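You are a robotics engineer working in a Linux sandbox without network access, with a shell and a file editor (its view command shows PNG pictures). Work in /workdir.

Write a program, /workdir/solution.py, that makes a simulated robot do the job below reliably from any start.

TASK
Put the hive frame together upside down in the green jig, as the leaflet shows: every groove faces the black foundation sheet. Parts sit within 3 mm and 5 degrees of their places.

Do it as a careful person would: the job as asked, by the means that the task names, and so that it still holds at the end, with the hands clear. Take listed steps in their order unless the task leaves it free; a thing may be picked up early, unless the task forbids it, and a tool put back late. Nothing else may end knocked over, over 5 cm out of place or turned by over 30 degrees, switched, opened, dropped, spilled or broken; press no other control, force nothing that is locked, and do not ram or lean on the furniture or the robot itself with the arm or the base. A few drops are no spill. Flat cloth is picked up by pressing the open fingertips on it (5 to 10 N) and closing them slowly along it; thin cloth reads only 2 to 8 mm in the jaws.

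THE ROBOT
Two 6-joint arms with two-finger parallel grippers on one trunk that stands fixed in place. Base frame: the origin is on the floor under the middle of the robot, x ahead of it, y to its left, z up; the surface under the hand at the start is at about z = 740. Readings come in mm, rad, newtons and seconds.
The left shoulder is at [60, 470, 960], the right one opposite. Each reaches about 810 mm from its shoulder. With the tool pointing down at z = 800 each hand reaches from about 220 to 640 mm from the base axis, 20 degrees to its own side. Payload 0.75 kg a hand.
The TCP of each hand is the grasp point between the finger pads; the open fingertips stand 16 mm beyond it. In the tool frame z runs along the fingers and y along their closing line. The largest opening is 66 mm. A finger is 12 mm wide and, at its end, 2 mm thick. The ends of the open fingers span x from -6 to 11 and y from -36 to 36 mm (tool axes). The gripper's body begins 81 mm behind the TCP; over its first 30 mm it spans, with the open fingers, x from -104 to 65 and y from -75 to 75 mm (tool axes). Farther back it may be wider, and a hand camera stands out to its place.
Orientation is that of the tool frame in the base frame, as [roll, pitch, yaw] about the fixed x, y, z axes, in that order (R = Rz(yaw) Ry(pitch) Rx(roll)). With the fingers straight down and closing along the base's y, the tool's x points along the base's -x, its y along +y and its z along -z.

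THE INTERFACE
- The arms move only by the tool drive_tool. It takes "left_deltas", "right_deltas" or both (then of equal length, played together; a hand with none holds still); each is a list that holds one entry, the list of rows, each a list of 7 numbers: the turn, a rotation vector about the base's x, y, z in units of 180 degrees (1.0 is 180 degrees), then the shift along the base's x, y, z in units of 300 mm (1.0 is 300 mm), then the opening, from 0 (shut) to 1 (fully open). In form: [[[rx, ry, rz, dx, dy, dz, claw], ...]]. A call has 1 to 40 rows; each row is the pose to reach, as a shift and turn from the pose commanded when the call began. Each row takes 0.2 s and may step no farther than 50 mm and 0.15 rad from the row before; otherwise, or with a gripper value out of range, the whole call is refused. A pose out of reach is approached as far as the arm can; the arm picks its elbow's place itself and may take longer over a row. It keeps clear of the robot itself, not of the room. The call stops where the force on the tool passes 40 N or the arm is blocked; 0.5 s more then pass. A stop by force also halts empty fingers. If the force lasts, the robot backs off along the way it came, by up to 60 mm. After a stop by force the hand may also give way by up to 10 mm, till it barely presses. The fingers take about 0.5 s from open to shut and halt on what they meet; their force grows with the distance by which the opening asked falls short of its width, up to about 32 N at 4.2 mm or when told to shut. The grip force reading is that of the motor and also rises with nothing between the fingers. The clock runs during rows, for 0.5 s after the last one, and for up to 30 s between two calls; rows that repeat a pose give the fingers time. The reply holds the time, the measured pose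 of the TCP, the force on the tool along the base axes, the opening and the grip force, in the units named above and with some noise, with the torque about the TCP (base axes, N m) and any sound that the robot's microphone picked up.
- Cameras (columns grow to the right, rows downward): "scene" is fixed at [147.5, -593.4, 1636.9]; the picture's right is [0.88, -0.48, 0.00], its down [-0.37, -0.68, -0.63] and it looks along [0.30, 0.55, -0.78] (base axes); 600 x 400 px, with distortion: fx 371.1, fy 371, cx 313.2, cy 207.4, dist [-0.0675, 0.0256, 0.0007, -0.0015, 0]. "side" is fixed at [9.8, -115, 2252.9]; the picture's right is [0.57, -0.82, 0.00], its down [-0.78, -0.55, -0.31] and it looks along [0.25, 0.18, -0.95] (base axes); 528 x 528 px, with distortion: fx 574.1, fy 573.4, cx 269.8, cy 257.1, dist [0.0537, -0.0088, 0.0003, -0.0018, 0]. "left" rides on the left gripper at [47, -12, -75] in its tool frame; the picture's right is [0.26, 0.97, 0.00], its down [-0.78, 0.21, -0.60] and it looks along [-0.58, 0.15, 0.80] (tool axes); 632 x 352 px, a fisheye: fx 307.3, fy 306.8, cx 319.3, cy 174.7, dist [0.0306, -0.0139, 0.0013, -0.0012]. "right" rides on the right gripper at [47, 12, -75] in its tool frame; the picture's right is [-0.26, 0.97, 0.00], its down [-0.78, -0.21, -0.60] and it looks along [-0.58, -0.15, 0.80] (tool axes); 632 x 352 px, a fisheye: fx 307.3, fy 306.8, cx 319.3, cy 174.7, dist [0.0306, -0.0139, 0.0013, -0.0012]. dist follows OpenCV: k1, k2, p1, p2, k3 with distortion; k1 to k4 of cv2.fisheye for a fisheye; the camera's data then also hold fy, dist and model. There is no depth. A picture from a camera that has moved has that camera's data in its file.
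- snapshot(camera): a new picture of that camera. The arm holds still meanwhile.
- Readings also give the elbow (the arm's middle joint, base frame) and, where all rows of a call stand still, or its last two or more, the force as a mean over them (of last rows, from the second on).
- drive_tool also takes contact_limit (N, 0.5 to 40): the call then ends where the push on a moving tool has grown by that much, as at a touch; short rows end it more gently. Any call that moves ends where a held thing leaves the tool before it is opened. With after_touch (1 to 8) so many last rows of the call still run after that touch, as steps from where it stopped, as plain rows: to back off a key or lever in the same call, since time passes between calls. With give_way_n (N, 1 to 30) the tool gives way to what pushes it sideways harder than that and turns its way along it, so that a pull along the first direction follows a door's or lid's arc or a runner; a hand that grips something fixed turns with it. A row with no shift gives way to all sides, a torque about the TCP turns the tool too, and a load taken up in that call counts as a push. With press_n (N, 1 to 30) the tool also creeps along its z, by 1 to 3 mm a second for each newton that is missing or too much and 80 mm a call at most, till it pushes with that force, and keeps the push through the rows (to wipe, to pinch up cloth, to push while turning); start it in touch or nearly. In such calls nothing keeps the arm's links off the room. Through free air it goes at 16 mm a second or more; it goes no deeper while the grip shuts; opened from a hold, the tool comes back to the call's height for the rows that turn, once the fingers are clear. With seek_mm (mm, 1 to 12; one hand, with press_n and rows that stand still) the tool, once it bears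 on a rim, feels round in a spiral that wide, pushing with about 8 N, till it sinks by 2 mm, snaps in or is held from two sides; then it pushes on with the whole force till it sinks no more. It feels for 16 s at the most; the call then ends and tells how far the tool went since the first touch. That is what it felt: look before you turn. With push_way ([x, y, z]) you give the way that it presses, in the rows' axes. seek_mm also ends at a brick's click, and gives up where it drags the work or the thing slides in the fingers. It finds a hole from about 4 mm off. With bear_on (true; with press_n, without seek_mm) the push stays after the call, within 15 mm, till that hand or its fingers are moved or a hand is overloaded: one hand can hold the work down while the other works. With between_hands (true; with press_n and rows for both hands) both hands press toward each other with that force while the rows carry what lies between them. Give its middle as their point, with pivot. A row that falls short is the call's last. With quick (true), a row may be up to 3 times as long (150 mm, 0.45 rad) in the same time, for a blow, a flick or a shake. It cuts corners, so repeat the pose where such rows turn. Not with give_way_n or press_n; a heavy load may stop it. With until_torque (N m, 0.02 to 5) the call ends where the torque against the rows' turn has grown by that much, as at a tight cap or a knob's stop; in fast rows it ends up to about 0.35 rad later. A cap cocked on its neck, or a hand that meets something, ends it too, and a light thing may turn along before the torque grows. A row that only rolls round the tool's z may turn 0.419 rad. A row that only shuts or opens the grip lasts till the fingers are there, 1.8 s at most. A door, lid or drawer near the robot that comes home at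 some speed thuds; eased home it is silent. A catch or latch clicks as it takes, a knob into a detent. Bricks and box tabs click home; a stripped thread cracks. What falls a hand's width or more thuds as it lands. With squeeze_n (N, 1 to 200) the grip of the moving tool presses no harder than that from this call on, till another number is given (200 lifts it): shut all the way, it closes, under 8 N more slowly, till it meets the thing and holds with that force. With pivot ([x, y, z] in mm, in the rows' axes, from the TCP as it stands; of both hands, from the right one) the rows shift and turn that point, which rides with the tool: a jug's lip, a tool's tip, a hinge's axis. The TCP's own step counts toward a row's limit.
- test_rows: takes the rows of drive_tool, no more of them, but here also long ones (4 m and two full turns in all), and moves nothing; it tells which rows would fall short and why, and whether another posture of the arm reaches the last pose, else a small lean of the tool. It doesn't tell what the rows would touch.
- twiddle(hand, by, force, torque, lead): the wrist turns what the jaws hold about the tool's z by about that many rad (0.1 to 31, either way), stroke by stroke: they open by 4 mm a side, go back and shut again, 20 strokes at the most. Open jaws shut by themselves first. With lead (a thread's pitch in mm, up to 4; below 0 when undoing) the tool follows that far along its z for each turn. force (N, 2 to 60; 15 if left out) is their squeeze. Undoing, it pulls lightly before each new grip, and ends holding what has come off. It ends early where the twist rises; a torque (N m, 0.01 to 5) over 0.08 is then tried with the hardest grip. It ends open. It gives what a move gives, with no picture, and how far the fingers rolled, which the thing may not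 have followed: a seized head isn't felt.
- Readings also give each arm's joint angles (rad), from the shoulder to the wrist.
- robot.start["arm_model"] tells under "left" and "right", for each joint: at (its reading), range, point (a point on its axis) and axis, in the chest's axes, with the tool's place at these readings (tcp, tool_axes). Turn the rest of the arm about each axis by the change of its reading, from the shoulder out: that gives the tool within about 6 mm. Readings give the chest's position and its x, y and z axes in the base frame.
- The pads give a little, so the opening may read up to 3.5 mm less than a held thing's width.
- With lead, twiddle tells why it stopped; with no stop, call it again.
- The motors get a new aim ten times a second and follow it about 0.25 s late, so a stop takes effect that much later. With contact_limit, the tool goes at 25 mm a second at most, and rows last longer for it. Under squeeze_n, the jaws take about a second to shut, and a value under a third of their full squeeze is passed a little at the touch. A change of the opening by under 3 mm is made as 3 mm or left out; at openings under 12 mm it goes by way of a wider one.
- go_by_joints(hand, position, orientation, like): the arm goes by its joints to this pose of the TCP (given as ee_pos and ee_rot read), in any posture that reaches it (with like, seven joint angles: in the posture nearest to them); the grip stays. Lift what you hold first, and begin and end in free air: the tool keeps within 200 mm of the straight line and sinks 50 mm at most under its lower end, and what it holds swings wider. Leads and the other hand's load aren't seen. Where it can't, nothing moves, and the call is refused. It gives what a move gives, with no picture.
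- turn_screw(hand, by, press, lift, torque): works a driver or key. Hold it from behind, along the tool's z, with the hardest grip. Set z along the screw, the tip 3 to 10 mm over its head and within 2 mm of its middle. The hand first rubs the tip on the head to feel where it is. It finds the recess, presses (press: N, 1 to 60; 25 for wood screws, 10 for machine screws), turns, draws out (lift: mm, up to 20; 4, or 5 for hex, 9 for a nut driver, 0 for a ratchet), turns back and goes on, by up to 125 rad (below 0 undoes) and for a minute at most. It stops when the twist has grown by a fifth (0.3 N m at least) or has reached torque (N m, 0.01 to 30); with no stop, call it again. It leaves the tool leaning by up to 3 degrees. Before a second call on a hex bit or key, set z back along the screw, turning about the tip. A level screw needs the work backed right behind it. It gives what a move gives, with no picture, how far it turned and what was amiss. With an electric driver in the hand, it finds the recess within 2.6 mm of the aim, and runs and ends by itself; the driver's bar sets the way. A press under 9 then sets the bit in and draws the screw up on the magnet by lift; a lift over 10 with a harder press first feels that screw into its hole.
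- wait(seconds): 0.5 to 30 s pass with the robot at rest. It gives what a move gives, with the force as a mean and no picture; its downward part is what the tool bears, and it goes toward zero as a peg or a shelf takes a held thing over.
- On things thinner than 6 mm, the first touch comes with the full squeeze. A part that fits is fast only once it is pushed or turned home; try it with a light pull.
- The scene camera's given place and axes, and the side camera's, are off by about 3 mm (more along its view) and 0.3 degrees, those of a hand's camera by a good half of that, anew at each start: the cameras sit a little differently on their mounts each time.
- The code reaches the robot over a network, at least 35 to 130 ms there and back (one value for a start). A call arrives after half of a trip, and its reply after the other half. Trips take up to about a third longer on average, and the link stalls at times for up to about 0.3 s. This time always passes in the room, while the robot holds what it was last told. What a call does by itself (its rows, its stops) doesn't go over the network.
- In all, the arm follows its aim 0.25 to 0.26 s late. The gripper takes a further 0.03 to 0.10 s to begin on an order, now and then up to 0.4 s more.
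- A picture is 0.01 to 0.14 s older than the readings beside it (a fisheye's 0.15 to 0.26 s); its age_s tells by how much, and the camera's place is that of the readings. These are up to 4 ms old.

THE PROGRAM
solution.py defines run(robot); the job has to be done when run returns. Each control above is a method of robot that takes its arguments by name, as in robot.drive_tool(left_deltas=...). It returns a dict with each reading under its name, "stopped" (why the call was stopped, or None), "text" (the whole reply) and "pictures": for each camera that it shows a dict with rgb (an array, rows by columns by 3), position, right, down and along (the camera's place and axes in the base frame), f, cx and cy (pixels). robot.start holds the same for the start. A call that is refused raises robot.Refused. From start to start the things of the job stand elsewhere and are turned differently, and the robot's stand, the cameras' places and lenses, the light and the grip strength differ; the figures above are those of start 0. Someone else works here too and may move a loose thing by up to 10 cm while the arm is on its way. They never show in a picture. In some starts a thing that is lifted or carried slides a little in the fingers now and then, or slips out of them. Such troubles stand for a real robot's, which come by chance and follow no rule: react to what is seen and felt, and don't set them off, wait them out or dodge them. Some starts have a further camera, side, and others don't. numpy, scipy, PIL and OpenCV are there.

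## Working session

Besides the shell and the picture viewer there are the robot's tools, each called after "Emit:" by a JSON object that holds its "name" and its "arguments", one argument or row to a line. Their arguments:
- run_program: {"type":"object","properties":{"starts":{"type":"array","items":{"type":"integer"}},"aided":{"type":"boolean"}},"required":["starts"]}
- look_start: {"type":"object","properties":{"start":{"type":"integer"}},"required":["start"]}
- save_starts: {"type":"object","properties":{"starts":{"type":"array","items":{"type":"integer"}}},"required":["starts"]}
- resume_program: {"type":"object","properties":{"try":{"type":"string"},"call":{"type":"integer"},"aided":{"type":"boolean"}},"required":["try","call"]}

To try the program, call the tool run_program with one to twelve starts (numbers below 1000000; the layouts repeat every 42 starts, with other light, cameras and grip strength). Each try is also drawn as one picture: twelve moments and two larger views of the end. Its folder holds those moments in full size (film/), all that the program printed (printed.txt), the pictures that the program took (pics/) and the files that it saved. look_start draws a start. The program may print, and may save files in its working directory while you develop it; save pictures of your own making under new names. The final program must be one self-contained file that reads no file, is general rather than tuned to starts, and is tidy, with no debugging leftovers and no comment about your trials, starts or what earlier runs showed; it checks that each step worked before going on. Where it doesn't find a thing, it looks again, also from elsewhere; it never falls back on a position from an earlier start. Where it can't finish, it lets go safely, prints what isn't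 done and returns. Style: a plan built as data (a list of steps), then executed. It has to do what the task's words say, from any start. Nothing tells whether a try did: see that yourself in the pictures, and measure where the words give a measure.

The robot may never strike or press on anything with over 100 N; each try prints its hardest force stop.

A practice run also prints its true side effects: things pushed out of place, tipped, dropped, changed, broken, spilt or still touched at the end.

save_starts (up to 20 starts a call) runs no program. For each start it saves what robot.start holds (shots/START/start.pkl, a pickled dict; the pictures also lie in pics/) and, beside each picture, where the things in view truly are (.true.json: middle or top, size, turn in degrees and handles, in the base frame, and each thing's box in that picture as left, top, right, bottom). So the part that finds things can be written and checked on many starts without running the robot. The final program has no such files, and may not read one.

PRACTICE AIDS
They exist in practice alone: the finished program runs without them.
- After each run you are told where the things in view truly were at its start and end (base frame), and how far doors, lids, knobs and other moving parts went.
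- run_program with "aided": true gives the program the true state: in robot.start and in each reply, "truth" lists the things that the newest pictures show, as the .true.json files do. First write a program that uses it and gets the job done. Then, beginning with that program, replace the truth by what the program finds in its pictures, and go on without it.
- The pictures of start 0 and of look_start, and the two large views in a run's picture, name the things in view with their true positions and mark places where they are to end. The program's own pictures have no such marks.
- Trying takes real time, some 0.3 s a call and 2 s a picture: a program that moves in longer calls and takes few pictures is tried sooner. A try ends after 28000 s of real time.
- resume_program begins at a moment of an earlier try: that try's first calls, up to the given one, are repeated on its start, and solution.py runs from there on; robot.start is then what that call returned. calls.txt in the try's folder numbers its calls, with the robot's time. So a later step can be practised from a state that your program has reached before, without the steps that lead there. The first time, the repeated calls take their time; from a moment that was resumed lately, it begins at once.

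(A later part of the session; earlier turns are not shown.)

```bash
cd /workdir; cat src/d_belief.py src/e_plan.py
```

```text
# ---------------------------------------------------------------------------------------------------------------------
# What is known: a Kalman filter over the arms' errors, the cameras' mounts and the things' poses

class Belief:
    """Each frame hangs on a parent (or the room) by a fixed pose and an uncertain twist."""

    WOBBLE = spread(0.003, 0.5)

    def __init__(self, frames):
        names = [(hand, part) for hand in HANDS for part in ("offset", "sag")] + list(HANDS) + list(frames)
        self.slot = {name: slice(6 * k, 6 * k + 6) for k, name in enumerate(names)}
        self.x, self.P = np.zeros(6 * len(names)), np.zeros((6 * len(names),) * 2)
        self.anchor, self.joints = {}, {}
        for hand in HANDS:
            self.loosen((hand, "offset"), np.diag([0.025, 0.025, 0.03, 0.04, 0.04, 0.04]) ** 2)
            self.loosen((hand, "sag"), np.diag([0, 0.005, 0.008, 0.02, 0.02, 0]) ** 2)
            self.reset(hand, np.eye(4), self.WOBBLE)

    def reset(self, name, T, covariance, parent=None):
        slot = self.slot[name]
        self.anchor[name] = (parent, T)
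        self.x[slot] = self.P[slot] = self.P[:, slot] = 0
        self.loosen(name, covariance)

    def loosen(self, name, covariance):
        self.P[self.slot[name], self.slot[name]] += covariance

    def set_joints(self, hand, q):
        """Take new readings; the part of the arm's error that has no model is forgotten as the arm moves."""
        travel = norm(q - self.joints.get(hand, q))
        keep, slot = np.exp(-travel / 0.5), self.slot[hand]
        self.joints[hand] = q
        self.x[slot] *= keep
        self.P[slot] *= keep
        self.P[:, slot] *= keep
        self.loosen(hand, (1 - keep ** 2) * self.WOBBLE)

    def joint_error(self, hand, q):
        return self.x[self.slot[hand, "offset"]] + self.x[self.slot[hand, "sag"]] * gravity_lever(hand, q)

    def true_joints(self, hand):
        return self.joints[hand] + self.joint_error(hand, self.joints[hand])

    def joints_for(self, hand, T):
        """The true joint angles that put the tool at T."""
        return inverse(hand, T @ inv(twist(self.x[self.slot[hand]])))

    def frame(self, name):
        """A frame's pose, and how its twist depends on the state."""
        T, B = np.eye(4), np.zeros((6, len(self.x)))
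        if name is None:
            return T, B
        parent, local = self.anchor[name]
        if name in HANDS:
            q = self.true_joints(name)
            T, J = forward(name, q), jacobian(name, q)
            B[:, self.slot[name, "offset"]], B[:, self.slot[name, "sag"]] = J, J * gravity_lever(name, q)
        else:
            T, B = self.frame(parent)
        local = local @ twist(self.x[self.slot[name]])
        B = adjoint(inv(local)) @ B
        B[:, self.slot[name]] += np.eye(6)
        return T @ local, B

    def pose(self, name):
        return self.frame(name)[0]

    def _between(self, base, name):
        (base_pose, base_B), (T, B) = self.frame(base), self.frame(name)
        T = inv(base_pose) @ T
        return T, B - adjoint(inv(T)) @ base_B

    def relative(self, base, name):
        """The pose of one frame in another, and the covariance of its twist."""
        T, B = self._between(base, name)
        return T, B @ self.P @ B.T

    def doubt(self, base, name, points):
        """Covariances, along the room's axes, of where points of one frame lie relative to another."""
        J = self.pose(name)[:3, :3] @ point_jacobian(points)
        return J @ self.relative(base, name)[1] @ J.transpose(0, 2, 1)

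    def hang(self, name, parent):
        """Let a frame ride on another parent from now on."""
        T, B = self._between(parent, name)
        change = np.eye(len(self.x))
        change[self.slot[name]] = B
        self.P = change @ self.P @ change.T
        self.anchor[name], self.x[self.slot[name]] = (parent, T), 0

    def shift(self, name, change):
        """Move a frame by a known amount, given in its own axes."""
        parent, local = self.anchor[name]
        slot, A = self.slot[name], adjoint(inv(change))
        self.anchor[name] = (parent, local @ twist(self.x[slot]) @ change)
        self.x[slot] = 0
        self.P[slot] = A @ self.P[slot]
        self.P[:, slot] = self.P[:, slot] @ A.T

    def update(self, base, name, measured, information, pull=np.zeros(6), noise=np.zeros((6, 6))):
        """Take in a measurement of one frame's pose in another."""
        before = self.x.copy()
        for _ in range(3):
            T, B = self._between(base, name)
            miss = untwist(inv(measured) @ T) + B @ (before - self.x)
            gain = self.P @ B.T @ np.linalg.inv(np.eye(6) + information @ (B @ self.P @ B.T + noise))
            self.x = before + gain @ (pull - information @ miss)
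        self.P -= gain @ information @ B @ self.P
        self.P = (self.P + self.P.T) / 2


# ---------------------------------------------------------------------------------------------------------------------
# Searching for paths, grasps, hand-overs and views. Joint angles here are true ones, not readings.

JOINT_WEIGHT = np.array([1.0, 1.0, 0.8, 0.4, 0.4, 0.25])
STAND_OFF, LEAD_IN, PATH_GAP = 50.0, 34.0, 18.0
HAND_OVER_COST, DROP_COST, ROLL_COST, SKEW_COST = 1.2, 0.035, 6.0, 0.6
Way = namedtuple("Way", "cost symmetry roll drop")


def travel(a, b):
    return norm((a - b) * JOINT_WEIGHT)


def joint_line(hand, a, b, step):
    """Evenly spaced postures after a up to b, such that the tool moves by about `step` from one to the next."""
    T = forward(hand, np.linspace(a, b, 9))
    moves = untwist(inv(T[:-1]) @ T[1:])
    count = 8 * max(norm(moves[:, 3:]).max(), 260 * norm(moves[:, :3]).max()) / step
    return np.linspace(a, b, int(count) + 2)[1:]


def find_path(hand, start, goal, on_tool, solids, others, rng):
    """Postures to pass on the way to the goal, clear of the solids and the other balls; None if there is no way."""
    def clearance(q):
        balls = arm_balls(hand, q, on_tool)
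        return balls[..., :3], np.minimum(gaps(balls, solids), ball_gaps(balls, others) - 10)

    ends, end_gaps = clearance(np.array([start, goal]))

    def is_free(a, b):
        centres, gap = clearance(joint_line(hand, a, b, 16))
        allowed = (end_gaps[:, None] - 1.5 + 0.2 * norm(centres - ends[:, None])).min(0)
        return (gap >= np.minimum(allowed, PATH_GAP)).all()

    if is_free(start, goal):
        return [goal]
    vias = []
    for T in forward(hand, np.array([start, goal])):
        inward = unit((shoulder(hand) - T[:3, 3]) * [1, 1, 0])
        shifts = [up * UP + back * inward for up in (0, 40, 110, 190) for back in (0, 50, 130)][1:]
        vias += [inverse(hand, pose(shifts) @ T), inverse(hand, T @ lift([-50, -120]))]
    mixed = start + (goal - start) * rng.uniform(0, 1, (40, 6))
    mixed += rng.normal(size=(40, 6)) * [0.3, 0.25, 0.3, 0.3, 0.3, 0.3] + [0, -0.35, 0.1, 0, 0, 0]
    vias = np.vstack(vias + [mixed])
    vias = vias[np.isfinite(strain(vias))]
    nodes = np.vstack([start, goal, vias[clearance(vias)[1].min(1) > 6]])
    lengths, checked = travel(nodes[:, None], nodes) + 0.15, set()
    for _ in range(250):
        distances, before = dijkstra(lengths, indices=1, return_predecessors=True)
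        if not np.isfinite(distances[0]):
            break
        route = [0]
        while route[-1] != 1:
            route.append(before[route[-1]])
        for i, j in zip(route, route[1:]):
            if (i, j) not in checked and not is_free(nodes[i], nodes[j]):
                lengths[i, j] = lengths[j, i] = np.inf
                break
            checked.add((i, j))
        else:
            return list(nodes[route[1:]])
    return None


def stroke_cost(hand, stops, widths, solids):
    """What it costs to pass stacks of tool poses (stop, candidate) with the fingers just open around the widths."""
    q = inverse(hand, stops)
    strains = strain(q)
    cost = (strains.max(0) + strains.mean(0)) / 2
    cost[np.abs(np.diff(q, axis=0)).max((0, 2)) > 0.9] = np.inf
    for width in np.unique(widths):
        on_tool = gripper_balls(width + FINGER_ROOM)
        bulky = np.arange(len(on_tool) + 8) >= len(on_tool) - len(BODY_BALLS)
        tightest = np.full(len(cost), 40.0)
        for stop in q:
            some = np.isfinite(cost) & (widths == width) & (tightest > 0)
            gap = gaps(arm_balls(hand, stop[some], on_tool), solids) - np.where(bulky, 5, 1)
            tightest[some] = np.minimum(tightest[some], gap.min(1))
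        cost += np.where(tightest > 0, np.clip(1 - tightest / 7, 0, 1) ** 2, np.inf)
    return cost


def grasp_stops(tools, rise):
    """Backed off, at the part, and raised with it."""
    return np.stack([tools @ lift(-STAND_OFF), tools @ lift(-0.4 * STAND_OFF), tools]
                    + [lift(rise * share) @ tools for share in (0.25, 0.6, 1)])


def picking_ways(hand, part, T, grasps, rise, solids):
    """For each grasp, the least cost of taking the part from the pose T, and the skew that this needs."""
    shape, skews = SHAPES[part], np.array(KINDS[part].skews)
    costs = np.full((len(skews), len(grasps.cost)), np.inf)
    for k, skew in enumerate(skews):
        least = SKEW_COST * abs(skew) * norm((shape.high - shape.middle)[[Y, Z]])
        some = np.flatnonzero(costs.min(0) > least + 0.3)
        stops = grasp_stops(T @ turned(shape, X, skew) @ grasps.tool[some], rise)
        costs[k, some] = least + stroke_cost(hand, stops, grasps.width[some], solids)
    return costs.min(0), skews[costs.argmin(0)]


def placing_ways(hand, kind, seat, grasps, solids):
    """For each grasp, the cheapest way to seat the part."""
    best = np.full((len(grasps.cost), 4), np.inf)
    for drop, roll, (k, symmetry) in itertools.product(kind.drops, kind.rolls, enumerate(kind.symmetries)):
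        least = DROP_COST * drop + ROLL_COST * abs(roll)
        some = np.flatnonzero(best[:, 0] > least + 0.3)
        tools = lift(drop) @ seat @ pose(R=about(X, roll)) @ symmetry @ grasps.tool[some]
        cost = least + stroke_cost(hand, grasp_stops(tools, kind.gate + LEAD_IN - drop), grasps.width[some], solids)
        better = cost < best[some, 0]
        best[some[better], 0], best[some[better], 1:] = cost[better], (k, roll, drop)
    return Way(*best.T)


def varied_best(grasps, cost, count=70):
    """The cheapest grasps, leaving out those that are much like a cheaper one; the given cost is added to theirs."""
    total = grasps.cost + cost
    order = np.argsort(total)[:np.isfinite(total).sum()]
    tools = grasps.tool[order]
    key = np.round(np.hstack([tools[:, :3, 3] / 18, tools[:, :3, Z] * 2.5, tools[:, :3, X] * 0.7])) + 0.0
    order = order[np.sort(np.unique(key, axis=0, return_index=True)[1])[:count]]
    return Grasps(grasps.tool[order], grasps.width[order], total[order])


def gripper_gap(giver, taker):
    """How near two grippers on one part come while one arrives and the other leaves."""
    balls = [moved(g.tool @ lift([0, -22, -STAND_OFF]), gripper_balls(g.width + FINGER_ROOM)) for g in (giver, taker)]
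    return min(ball_gaps(balls[0], balls[1][0]).min(), ball_gaps(balls[1][1:], balls[0][0]).min())


def find_meeting(hand, giver, taker, shape, now, solids, rng):
    """A pose for the part at which the other hand can take it over, with its cost; None if there is none."""
    count = 2500
    turns = Rotation.random(count, random_state=rng).as_matrix()
    middles = rng.uniform((330, -130, 900), (470, 130, 1100), (count, 3))
    T = pose(middles, turns) @ pose(-shape.middle)
    cost, postures = 0.002 * (middles[:, Z] - 900), []
    for name, grasp in ((hand, giver), (OTHER[hand], taker)):
        tools = T @ grasp.tool
        q = inverse(name, np.stack([tools, tools @ lift(-STAND_OFF)]))
        twisting = np.abs((np.cross(middles - tools[:, :3, 3], UP) * tools[:, :3, Y]).sum(1))
        cost += strain(q).sum(0) + 0.25 * travel(q[0], now[name]) + 0.006 * twisting
        cost[np.abs(q[0] - q[1]).max(1) > 0.7] = np.inf
        postures.append((name, q, gripper_balls(FULL_OPENING)))
    for k in np.argsort(cost)[:min(25, np.isfinite(cost).sum())]:
        a, b = (arm_balls(name, q[:, k], on_tool) for name, q, on_tool in postures)
        part = moved(T[k], part_balls(shape))
        apart = min(ball_gaps(a[:, -8:], b).min(), ball_gaps(b[:, -8:], a).min())
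        if apart > 20 and min(gaps(balls, solids).min() for balls in (a, b, part)) > 25:
            return cost[k], T[k]
    return None


def find_hand_over(hand, givers, takers, shape, now, solids, rng):
    """The cheapest (cost, giver, taker, pose of the part) among the grasps of this hand and of the other."""
    facing = givers.tool[:, :3, Z] @ takers.tool[:, :3, Z].T
    costs = givers.cost[:, None] + takers.cost + HAND_OVER_COST + 0.8 * np.maximum(facing, 0)
    best, meetings = (np.inf, None, None, None), 0
    for i, j in zip(*np.unravel_index(np.argsort(costs, axis=None)[:2500], costs.shape)):
        if costs[i, j] > best[0] - 0.2 or meetings == 14:
            break
        giver, taker = pick_out(givers, i), pick_out(takers, j)
        gap = gripper_gap(giver, taker)
        cost = costs[i, j] + 0.05 * max(0, 26 - gap)
        if gap > 12 and cost < best[0] - 0.1:
            meetings += 1
            meeting = find_meeting(hand, giver, taker, shape, now, solids, rng)
            if meeting and cost + 0.3 * meeting[0] < best[0]:
                best = (cost + 0.3 * meeting[0], giver, taker, meeting[1])
    return best


def part_balls(shape):
    points = shape.grid(24)
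    return np.column_stack([points, np.full(len(points), 2.0)])


Sight = namedtuple("Sight", "points doubts distance facing", defaults=((120, 280), None))


def doubts_after(sight, eyes, seen):
    """The covariances of the sight's points after a picture from each of the eyes."""
    lines = sight.points - eyes[:, None]
    across = np.eye(3) - unit(lines)[..., None] * unit(lines)[..., None, :]
    sharpness = seen / (0.1 + 0.0014 * norm(lines)) ** 2
    return np.linalg.inv(np.linalg.inv(sight.doubts + 1e-3 * np.eye(3)) + across * sharpness[..., None, None])


def doubt_size(doubts):
    """Root mean square deviation; height counts less."""
    return np.sqrt((np.diagonal(doubts, axis1=-2, axis2=-1) @ [1, 1, 0.25]).mean(-1))


def rank_views(hand, lens, mount, sight, now, solids, blockers, keep_off, rng):
    """Postures, best first, from which the hand's camera sees the sight's points, with the doubts left after each."""
    count, on_tool = 5000, gripper_balls(FULL_OPENING)
    fingers = moved(inv(mount), finger_balls(FULL_OPENING))
    aims = lens.rays(rng.uniform(lens.size * [0.3, 0.15], lens.size * [0.7, 0.8], (400, 2)))
    aims = aims[~behind_balls(aims * 200, fingers, 9)]
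    aims = aims[rng.integers(len(aims), size=count)]
    targets = sight.points[rng.integers(len(sight.points), size=count)]
    targets += rng.integers(2, size=(count, 1)) * (sight.points.mean(0) - targets)
    back = unit(rng.normal(size=(count, 3)))
    back[:, Z] = np.abs(back[:, Z]) + 0.2
    eyes = targets + unit(back) * rng.uniform(*sight.distance, (count, 1))
    turns = frame_along(-back, rng.normal(size=(count, 3))) @ frame_along(aims, [1, 0, 0]).transpose(0, 2, 1)
    q = np.vstack([now, inverse(hand, pose(eyes, turns) @ inv(mount))])
    q = q[np.isfinite(strain(q))]
    cameras = forward(hand, q) @ mount
    eyes, local = cameras[:, :3, 3], apply(inv(cameras), sight.points)
    seen = lens.shows(lens.project(local), 25) & (local[..., Z] > 20) & ~behind_balls(local, fingers, 6)
    seen &= ~behind_balls(local, moved(inv(cameras), blockers), 4)
    seen &= ~behind_boxes(eyes, sight.points, [solid for solid in solids if solid is not UNSEEN])
    if sight.facing is not None:
        seen &= np.abs(unit(sight.points - eyes[:, None]) @ sight.facing) > 0.55
    after = doubts_after(sight, eyes, seen)
    cost = np.log(doubt_size(after)) + view_effort(q, now) + np.where(seen.any(1), 0, np.inf)
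    order = np.argsort(cost)[:min(400, np.isfinite(cost).sum())]
    order = order[gaps(arm_balls(hand, q[order], on_tool), solids).min(1) > 22]
    unlike = []
    for k in order:
        if len(unlike) < 12 and (norm(eyes[unlike] - eyes[k]) > 45).all():
            if ball_gaps(arm_balls(hand, q[k], on_tool), keep_off).min() > 32:
                unlike.append(k)
    return list(zip(q[unlike], after[unlike]))


def view_effort(q, now):
    return 0.08 * travel(q, now) + 0.1 * strain(q)
```

```bash
cd /workdir; cat src/f_robot.py
```

```text
# ---------------------------------------------------------------------------------------------------------------------
# Driving the soft arms

CREEP_STEP, CREEP_ROW, CREEP_GAIN = 6.0, 1.6, 0.4
PARKED = np.array([0.35, -0.2, 1.6, 0.0, 1.4, 0.0])


class Arm:
    """Turns wanted joint readings into rows, leading each joint by its sag and by the play that its friction leaves."""

    PLAY = np.array([0.0028, 0.014, 0.0065, 0.002, 0.002, 0.002])
    SAG = np.array([0, 0.013, 0.009, 0.02, 0.02, 0])
    SOFT = 0.3

    def __init__(self, hand):
        self.hand = hand
        self.command, self.in_step = None, False
        self.asked = self.opening = FULL_OPENING

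    def resting(self, q):
        return q - self.SAG * gravity_lever(self.hand, q)

    def commands(self, now, path):
        """The commands for a path of readings; each joint's play is taken up before it has to move."""
        path = np.vstack([now, path, path[-1]])
        index = np.arange(len(path))
        going = path[np.minimum(index + 5, index[-1])] - path[np.maximum(index - 6, 0)]
        return self.resting(path) + self.PLAY * np.tanh(going / (self.SOFT * self.PLAY))

    def calls(self, commands):
        """The rows for the commands, call by call."""
        commands, steps = np.maximum(commands, [-9, -9, STRAIGHT_ELBOW + 0.12, -9, -9, -9]), []
        for a, b in zip([self.command, *commands], commands):
            steps += list(joint_line(self.hand, a, b, 37))
        for batch in np.split(np.array(steps), range(40, len(steps), 40)):
            origin, T = forward(self.hand, self.command), forward(self.hand, batch)
            turns = Rotation.from_matrix(T[:, :3, :3] @ origin[:3, :3].T).as_rotvec() / np.pi
            rows = np.column_stack([turns, (T - origin)[:, :3, 3] / 300, np.full(len(T), self.asked / FULL_OPENING)])
            self.command = batch[-1]
            yield rows.tolist()


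def tool_reading(reply, hand):
    return pose(reply[hand + "_ee_pos"], Rotation.from_euler("xyz", reply[hand + "_ee_rot"]).as_matrix())


class Cell:
    """The robot with what it knows of its work place: moving, looking and gripping."""

    def __init__(self, robot):
        self.robot, self.rng = robot, np.random.default_rng(0)
        pictures = robot.start["pictures"]
        self.fixed_cameras = [name for name in pictures if name not in HANDS]
        self.belief = Belief(list(SHAPES) + [(name, "camera") for name in pictures])
        self.arms = {hand: Arm(hand) for hand in HANDS}
        self.lenses = {name: Lens(data) for name, data in pictures.items()}
        self.mounts, self.greys = {}, {}
        self.known, self.placed, self.taken, self.held, self.grooves = [], [], set(), {}, {}
        self.surveyed, self.reserved = False, {}
        self.read(robot.start)
        for name, data in pictures.items():
            if name in HANDS:
                self.mounts[name] = inv(tool_reading(robot.start, name)) @ camera_pose(data)
                self.belief.reset((name, "camera"), self.mounts[name], spread(0.003, (1.2, 1.2, 1.8)), name)
            else:
                self.belief.reset((name, "camera"), camera_pose(data), spread(0.005, (3, 3, 6)))

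    def read(self, reply):
        for hand, arm in self.arms.items():
            self.belief.set_joints(hand, inverse(hand, tool_reading(reply, hand)))
            arm.opening = reply[hand + "_opening"]

    # The model of the room

    def solids(self, *left_out):
        things = [(T, shape.boxes) for shape, T in self.things(*left_out)]
        return [FURNITURE] + things + ([] if self.surveyed else [UNSEEN])

    def things(self, *left_out):
        return [(SHAPES[name], self.belief.pose(name)) for name in self.known if name not in left_out]

    def balls(self, hand):
        return arm_balls(hand, self.belief.true_joints(hand), gripper_balls(self.arms[hand].opening))

    def load(self, hand):
        """The balls of the gripper and of what it holds."""
        balls = gripper_balls(max(self.arms[hand].opening, self.arms[hand].asked))
        if hand not in self.held:
            return balls
        return np.vstack([balls, moved(self.in_hand(hand), part_balls(SHAPES[self.held[hand]]))])

    def in_hand(self, hand):
        return self.belief.relative(hand, self.held[hand])[0]

    # Moving

    def order(self, control, **arguments):
        try:
            return getattr(self.robot, control)(**arguments)
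        except self.robot.Refused as refusal:
            for arm in self.arms.values():
                arm.in_step = False
            raise Setback(f"{control} was refused: {refusal}") from None

    def drive(self, hand, commands):
        """Send commands; False if the arm was stopped on the way."""
        arm, arrived = self.arms[hand], True
        for rows in arm.calls(commands):
            reply = self.order("drive_tool", **{hand + "_deltas": [rows]})
            self.read(reply)
            if reply["stopped"] or "out of reach" in reply["text"]:
                arm.command, arm.in_step, arrived = self.belief.joints[hand], False, False
                break
        for holder, part in list(self.held.items()):
            if self.arms[holder].opening < 0.3 * KINDS[part].grasps.width.min():
                self.belief.hang(self.held.pop(holder), None)
                self.forget(part)
                raise Setback(f"the {part} left the {holder} hand")
        return arrived

    def follow(self, hand, path):
        """Pass true joint angles; False if the arm was stopped on the way."""
        readings = path - self.belief.joint_error(hand, np.array(path))
        return self.drive(hand, self.arms[hand].commands(self.belief.joints[hand], readings))

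    def get_in_step(self, hand):
        """Make the commanded pose a known one."""
        arm = self.arms[hand]
        if not arm.in_step:
            q = self.belief.joints[hand]
            arm.command = arm.resting(q)
            T = forward(hand, arm.command)
            self.read(self.order("go_by_joints", hand=hand, position=T[:3, 3].tolist(), like=np.insert(q, 2, 0).tolist(),
                                 orientation=Rotation.from_matrix(T[:3, :3]).as_euler("xyz").tolist()))
            arm.in_step = True

    def pass_through(self, hand, corners):
        self.get_in_step(hand)
        path = [self.belief.true_joints(hand)]
        for corner in corners:
            path += [*joint_line(hand, path[-1], corner, 26 if hand in self.held else 34), corner]
        if not self.follow(hand, path[1:]):
            raise Setback(f"the {hand} arm was stopped")

    def try_to_go(self, hand, goal):
        """Go round all things to a posture; False if there is no way."""
        start = self.belief.true_joints(hand)
        if travel(start, goal) > 0:
            corners = find_path(hand, start, goal, self.load(hand), self.solids(self.held.get(hand)),
                                self.balls(OTHER[hand]), self.rng)
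            if corners is None:
                return False
            self.pass_through(hand, corners)
        return True

    def reach(self, hand, goal):
        if not self.try_to_go(hand, goal):
            self.back_off(hand)
            if not self.try_to_go(hand, goal):
                raise Setback(f"no way for the {hand} arm")

    def park(self, hand):
        self.reach(hand, PARKED)

    def go(self, hand, goal):
        """Go to a posture; an idle other arm makes way."""
        other = OTHER[hand]
        crowded = ball_gaps(arm_balls(hand, goal, self.load(hand)), self.balls(other)).min() < 45
        if crowded or not self.try_to_go(hand, goal):
            if other not in self.held:
                self.park(other)
            self.reach(hand, goal)

    def back_off(self, hand):
        """Raise the hand out of whatever is around it, as straight as its reach and the other arm allow."""
        self.get_in_step(hand)
        T, other = self.belief.pose(hand), self.balls(OTHER[hand])
        inward = unit((shoulder(hand) - T[:3, 3]) * [1, 1, 0])
        for up, back in itertools.product((110, 70, 40), (0, 25, -25, 55)):
            goals = pose(np.outer([0, 0.3, 0.6, 1], up * UP + back * inward)) @ T
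            q = self.belief.joints_for(hand, goals)
            apart = ball_gaps(arm_balls(hand, q, self.load(hand)), other).min(1)
            if np.isfinite(strain(q[-1])) and np.abs(q - q[0]).max() < 1 and apart.min() >= min(apart[0] - 2, 15):
                self.slide(hand, goals[-1])
                return

    def straight(self, hand, T, step):
        """The postures that move the tool straight to T."""
        start = self.belief.pose(hand)
        change = untwist(inv(start) @ T)
        count = int(max(norm(change[3:]), 200 * norm(change[:3])) / step) + 1
        path = self.belief.joints_for(hand, start @ twist(np.outer(np.arange(1, count + 1) / count, change)))
        if np.abs(np.diff(np.vstack([self.belief.true_joints(hand), path]), axis=0)).max() > 0.6:
            raise Setback(f"the {hand} arm can't move straight there")
        return path

    def slide(self, hand, T):
        if not self.follow(hand, self.straight(hand, T, 8)):
            raise Setback(f"the {hand} arm was stopped")

    def creep(self, hand, T, onward, point=np.zeros(3), push=3.0):
        """Go onward to T in short, slow steps that keep a point of the tool in line. False if held up.

        What the point falls short of one step is added to the next, up to `push` mm.
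        """
        def miss(goal):
            return ((goal - self.belief.pose(hand)) @ np.r_[point, 1])[:3]

        aside, along, stalls = np.zeros(3), 0.0, 0
        for _ in range(70):
            ahead = miss(T) @ onward
            if ahead < 1.0 or stalls == 3:
                break
            step = min(ahead, CREEP_STEP)
            goal = pose((step - ahead) * onward) @ T
            if not self.follow(hand, self.straight(hand, pose(aside + along * onward) @ goal, CREEP_ROW)):
                return False
            short = miss(goal) @ onward
            aside = aside + CREEP_GAIN * (miss(goal) - short * onward)
            aside, along = aside - shrunk(aside, 3), np.clip(along + CREEP_GAIN * short, -2, push)
            stalls = stalls + 1 if step - short < 0.6 else 0
        return ahead < 1.0

    def stir(self, hand):
        """Ease off upward with two small level circles."""
        angles = np.linspace(0, 4 * np.pi, 25)
        shifts = about(Z, angles)[..., X] * 4 * np.sin(angles / 4)[:, None] + np.linspace(0, 5 * UP, 25)
        self.drive(hand, inverse(hand, pose(shifts) @ forward(hand, self.arms[hand].command)))

    def set_opening(self, hand, opening):
        arm = self.arms[hand]
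        if opening != arm.asked:
            arm.asked = min(opening, FULL_OPENING)
            self.drive(hand, [arm.command] * 4)

    # Looking

    def snap(self, camera):
        data = self.order("snapshot", camera=camera)["pictures"][camera]
        if camera in HANDS:
            self.belief.set_joints(camera, inverse(camera, camera_pose(data) @ inv(self.mounts[camera])))
        return self.develop(camera, data)

    def develop(self, camera, data):
        picture = Picture(data, self.belief.pose((camera, "camera")), self.blockers(self.belief, camera),
                          self.greys.get(camera))
        self.greys[camera] = picture.grey
        return picture

    def blockers(self, belief, camera):
        """The balls of the arms in a camera's frame."""
        balls = [moved(belief.pose(hand), finger_balls(self.arms[hand].opening)) if hand == camera
                 else self.balls(hand) for hand in HANDS]
        return moved(inv(belief.pose((camera, "camera"))), np.vstack(balls))

    def scene(self, belief, camera, left_out):
        to_camera = inv(belief.pose((camera, "camera")))
        return [(SHAPES[name], to_camera @ belief.pose(name)) for name in self.known if name != left_out]

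    def slack(self, name, turn, shift):
        """A covariance for how a thing may have slid: between the pads if it is held, else on what it stands on."""
        for hand, part in self.held.items():
            if part == name:
                return spread(turn * np.array([0.15, 1, 0.15]), shift * np.array([1, 0.05, 1]), inv(self.in_hand(hand)))
        level = pose(SHAPES[name].middle, self.belief.pose(name)[:3, :3].T)
        sliding = spread(turn * np.array([0.3, 0.3, 1]), shift * np.array([1, 1, 0.3 if name in self.taken else 0.1]), level)
        return sliding + spread((0.5 * turn * (name in KINDS), 0, 0), 0)

    def slacks(self, name):
        """Ever wider allowances for a thing having moved since it was last seen."""
        sizes = [(0.04, 3), (0.15, 10), (0.35, 18)]
        if name in self.placed or name == "jig":
            sizes = [] if name in ("jig", "sheet") else sizes[:1]
        return [self.slack(name, *size) for size in sizes[:3 if name in self.held.values() else 2]]

    def measure(self, camera, picture, name):
        """Fit one thing to a picture. True if it is there, False if it is not, None if the picture doesn't tell."""
        eye, others = (camera, "camera"), self.scene(self.belief, camera, name)
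        guess, covariance = self.belief.relative(eye, name)
        edge_on, best, fits = SHAPES[name].is_edge_on(guess), None, []
        for doubt, slack in enumerate([0] + ([] if edge_on else self.slacks(name))):
            fit = fit_shape(picture, SHAPES[name], guess, covariance + slack, others, self.rng)
            if fit is None:
                break
            fits.append(fit)
            merit = fit.matched - 0.07 * doubt - (0.15 if doubt and fit.seen < 25 else 0)
            if merit > 0.5 and fit.filled > 0.7 and surprise(fit, guess, covariance + slack) < 30:
                if best is None or merit > best[0]:
                    best = (merit, fit, slack)
                if best[0] > 0.72:
                    break
        if best is None:
            return False if fits and fits[0].seen > 60 and fits[0].matched < (0.2 if edge_on else 0.35) else None
        _, fit, slack = best
        self.belief.loosen(name, slack)
        self.belief.update(eye, name, fit.pose, fit.information, fit.pull, fit.noise)
        if name in KINDS and KINDS[name].groove and name not in self.placed and fit.matched > 0.65:
            self.weigh_groove(name, groove_evidence(picture, SHAPES[name], KINDS[name].groove, fit.pose, others))
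        return True

    def weigh_groove(self, name, evidence):
        """Turn the part over in the model when most pictures have its groove on the other face."""
        self.grooves[name] += evidence
        if self.grooves[name] < 0:
            self.belief.shift(name, turned(SHAPES[name], KINDS[name].groove.along))
            self.grooves[name] *= -1

    def look(self, camera, names, picture=None):
        picture = picture or self.snap(camera)
        names = [name for name in dict.fromkeys(["jig", *names]) if name in self.known and name != self.held.get(camera)]
        return {name: self.measure(camera, picture, name) for name in names}

    def foresee(self, hand, q, names):
        """The belief as it should be after a picture of some things from the posture q."""
        belief, eye = copy.deepcopy(self.belief), (hand, "camera")
        belief.set_joints(hand, q - belief.joint_error(hand, q))
        view = View(self.lenses[hand], self.blockers(belief, hand))
        for name in names:
            T = belief.relative(eye, name)[0]
            edges = outline(view, SHAPES[name], T, self.scene(belief, hand, name))
            if not too_few(edges):
                downward = unit(belief.pose(eye)[:3, 3] - apply(belief.pose(name), edges.points))[:, Z]
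                weight = np.where(edges.crease, 0.1, 0.5) * np.clip(downward / 0.55, 0.4, 1) ** 2
                weight[edges.colour == PALE_ON_WHITE] *= 0.3
                information, _ = edge_information(view.lens, T, edges, weight, 0 * weight)
                belief.update(eye, name, T, information, noise=fit_noise(T, edges))
        return belief

    def viewpoints(self, hand, sight):
        self.set_opening(hand, FULL_OPENING)
        other = self.balls(OTHER[hand])
        keep_off = np.vstack([other, self.reserved.get(OTHER[hand], other)])
        return rank_views(hand, self.lenses[hand], self.belief.relative(hand, (hand, "camera"))[0], sight,
                          self.belief.true_joints(hand), self.solids(), other, keep_off, self.rng)

    def aim(self, hand, sight, names, doubts, worth=np.inf):
        """Put the camera where a picture of some things leaves the least doubts(belief). With `worth`, it has to be
        a new place that leaves less than that."""
        now, options = self.belief.true_joints(hand), []
        for q, _ in self.viewpoints(hand, sight):
            left = doubt_size(doubts(self.foresee(hand, q, names)))
            if worth == np.inf or (left < worth and travel(q, now) > 0.15):
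                options.append((np.log(left) + view_effort(q, now), q))
        return any(self.try_to_go(hand, q) for _, q in sorted(options, key=lambda option: option[0])[:4])

    def add(self, name, T, turn, shift):
        """Take a thing as standing at about T; turn and shift are deviations along the room's axes."""
        self.belief.reset(name, T, spread(turn, shift, pose(SHAPES[name].middle, T[:3, :3].T)))
        self.grooves[name] = 1
        if name not in self.known:
            self.known.append(name)

    def forget(self, name):
        if name in self.known:
            self.known.remove(name)

    # Gripping

    def grip(self, hand, part, width, skew):
        """Shut the fingers on a part; the pads centre and align it. False if they don't find it."""
        self.set_opening(hand, 0)
        if not max(width - 4, 0.3 * width) < self.arms[hand].opening < width + 2.5:
            return False
        self.belief.shift(part, turned(SHAPES[part], X, skew))
        self.belief.hang(part, hand)
        self.belief.loosen(part, spread(0.2 * abs(skew), 10 * abs(skew)))
        T, middle = self.belief.relative(hand, part)[0], SHAPES[part].middle
        self.belief.loosen(part, spread((0.04, 0.015, 0.04), (0.7, 3, 0.7), inv(T)))
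        normal = T[:3, np.abs(T[Y, :3]).argmax()]
        T = twist(np.r_[np.cross(normal * np.sign(normal[Y]), [0, 1, 0]), 0, 0, 0]) @ T
        T[Y, 3] -= apply(T, [middle])[0, Y]
        to_tool = adjoint(T)
        self.belief.update(hand, part, T, to_tool.T @ np.diag([1, 0, 1, 0, 0, 0] / np.float64(0.012 ** 2)
                                                              + [0, 0, 0, 0, 1 / 0.4 ** 2, 0]) @ to_tool)
        self.held = {hand: part}
        return True
```

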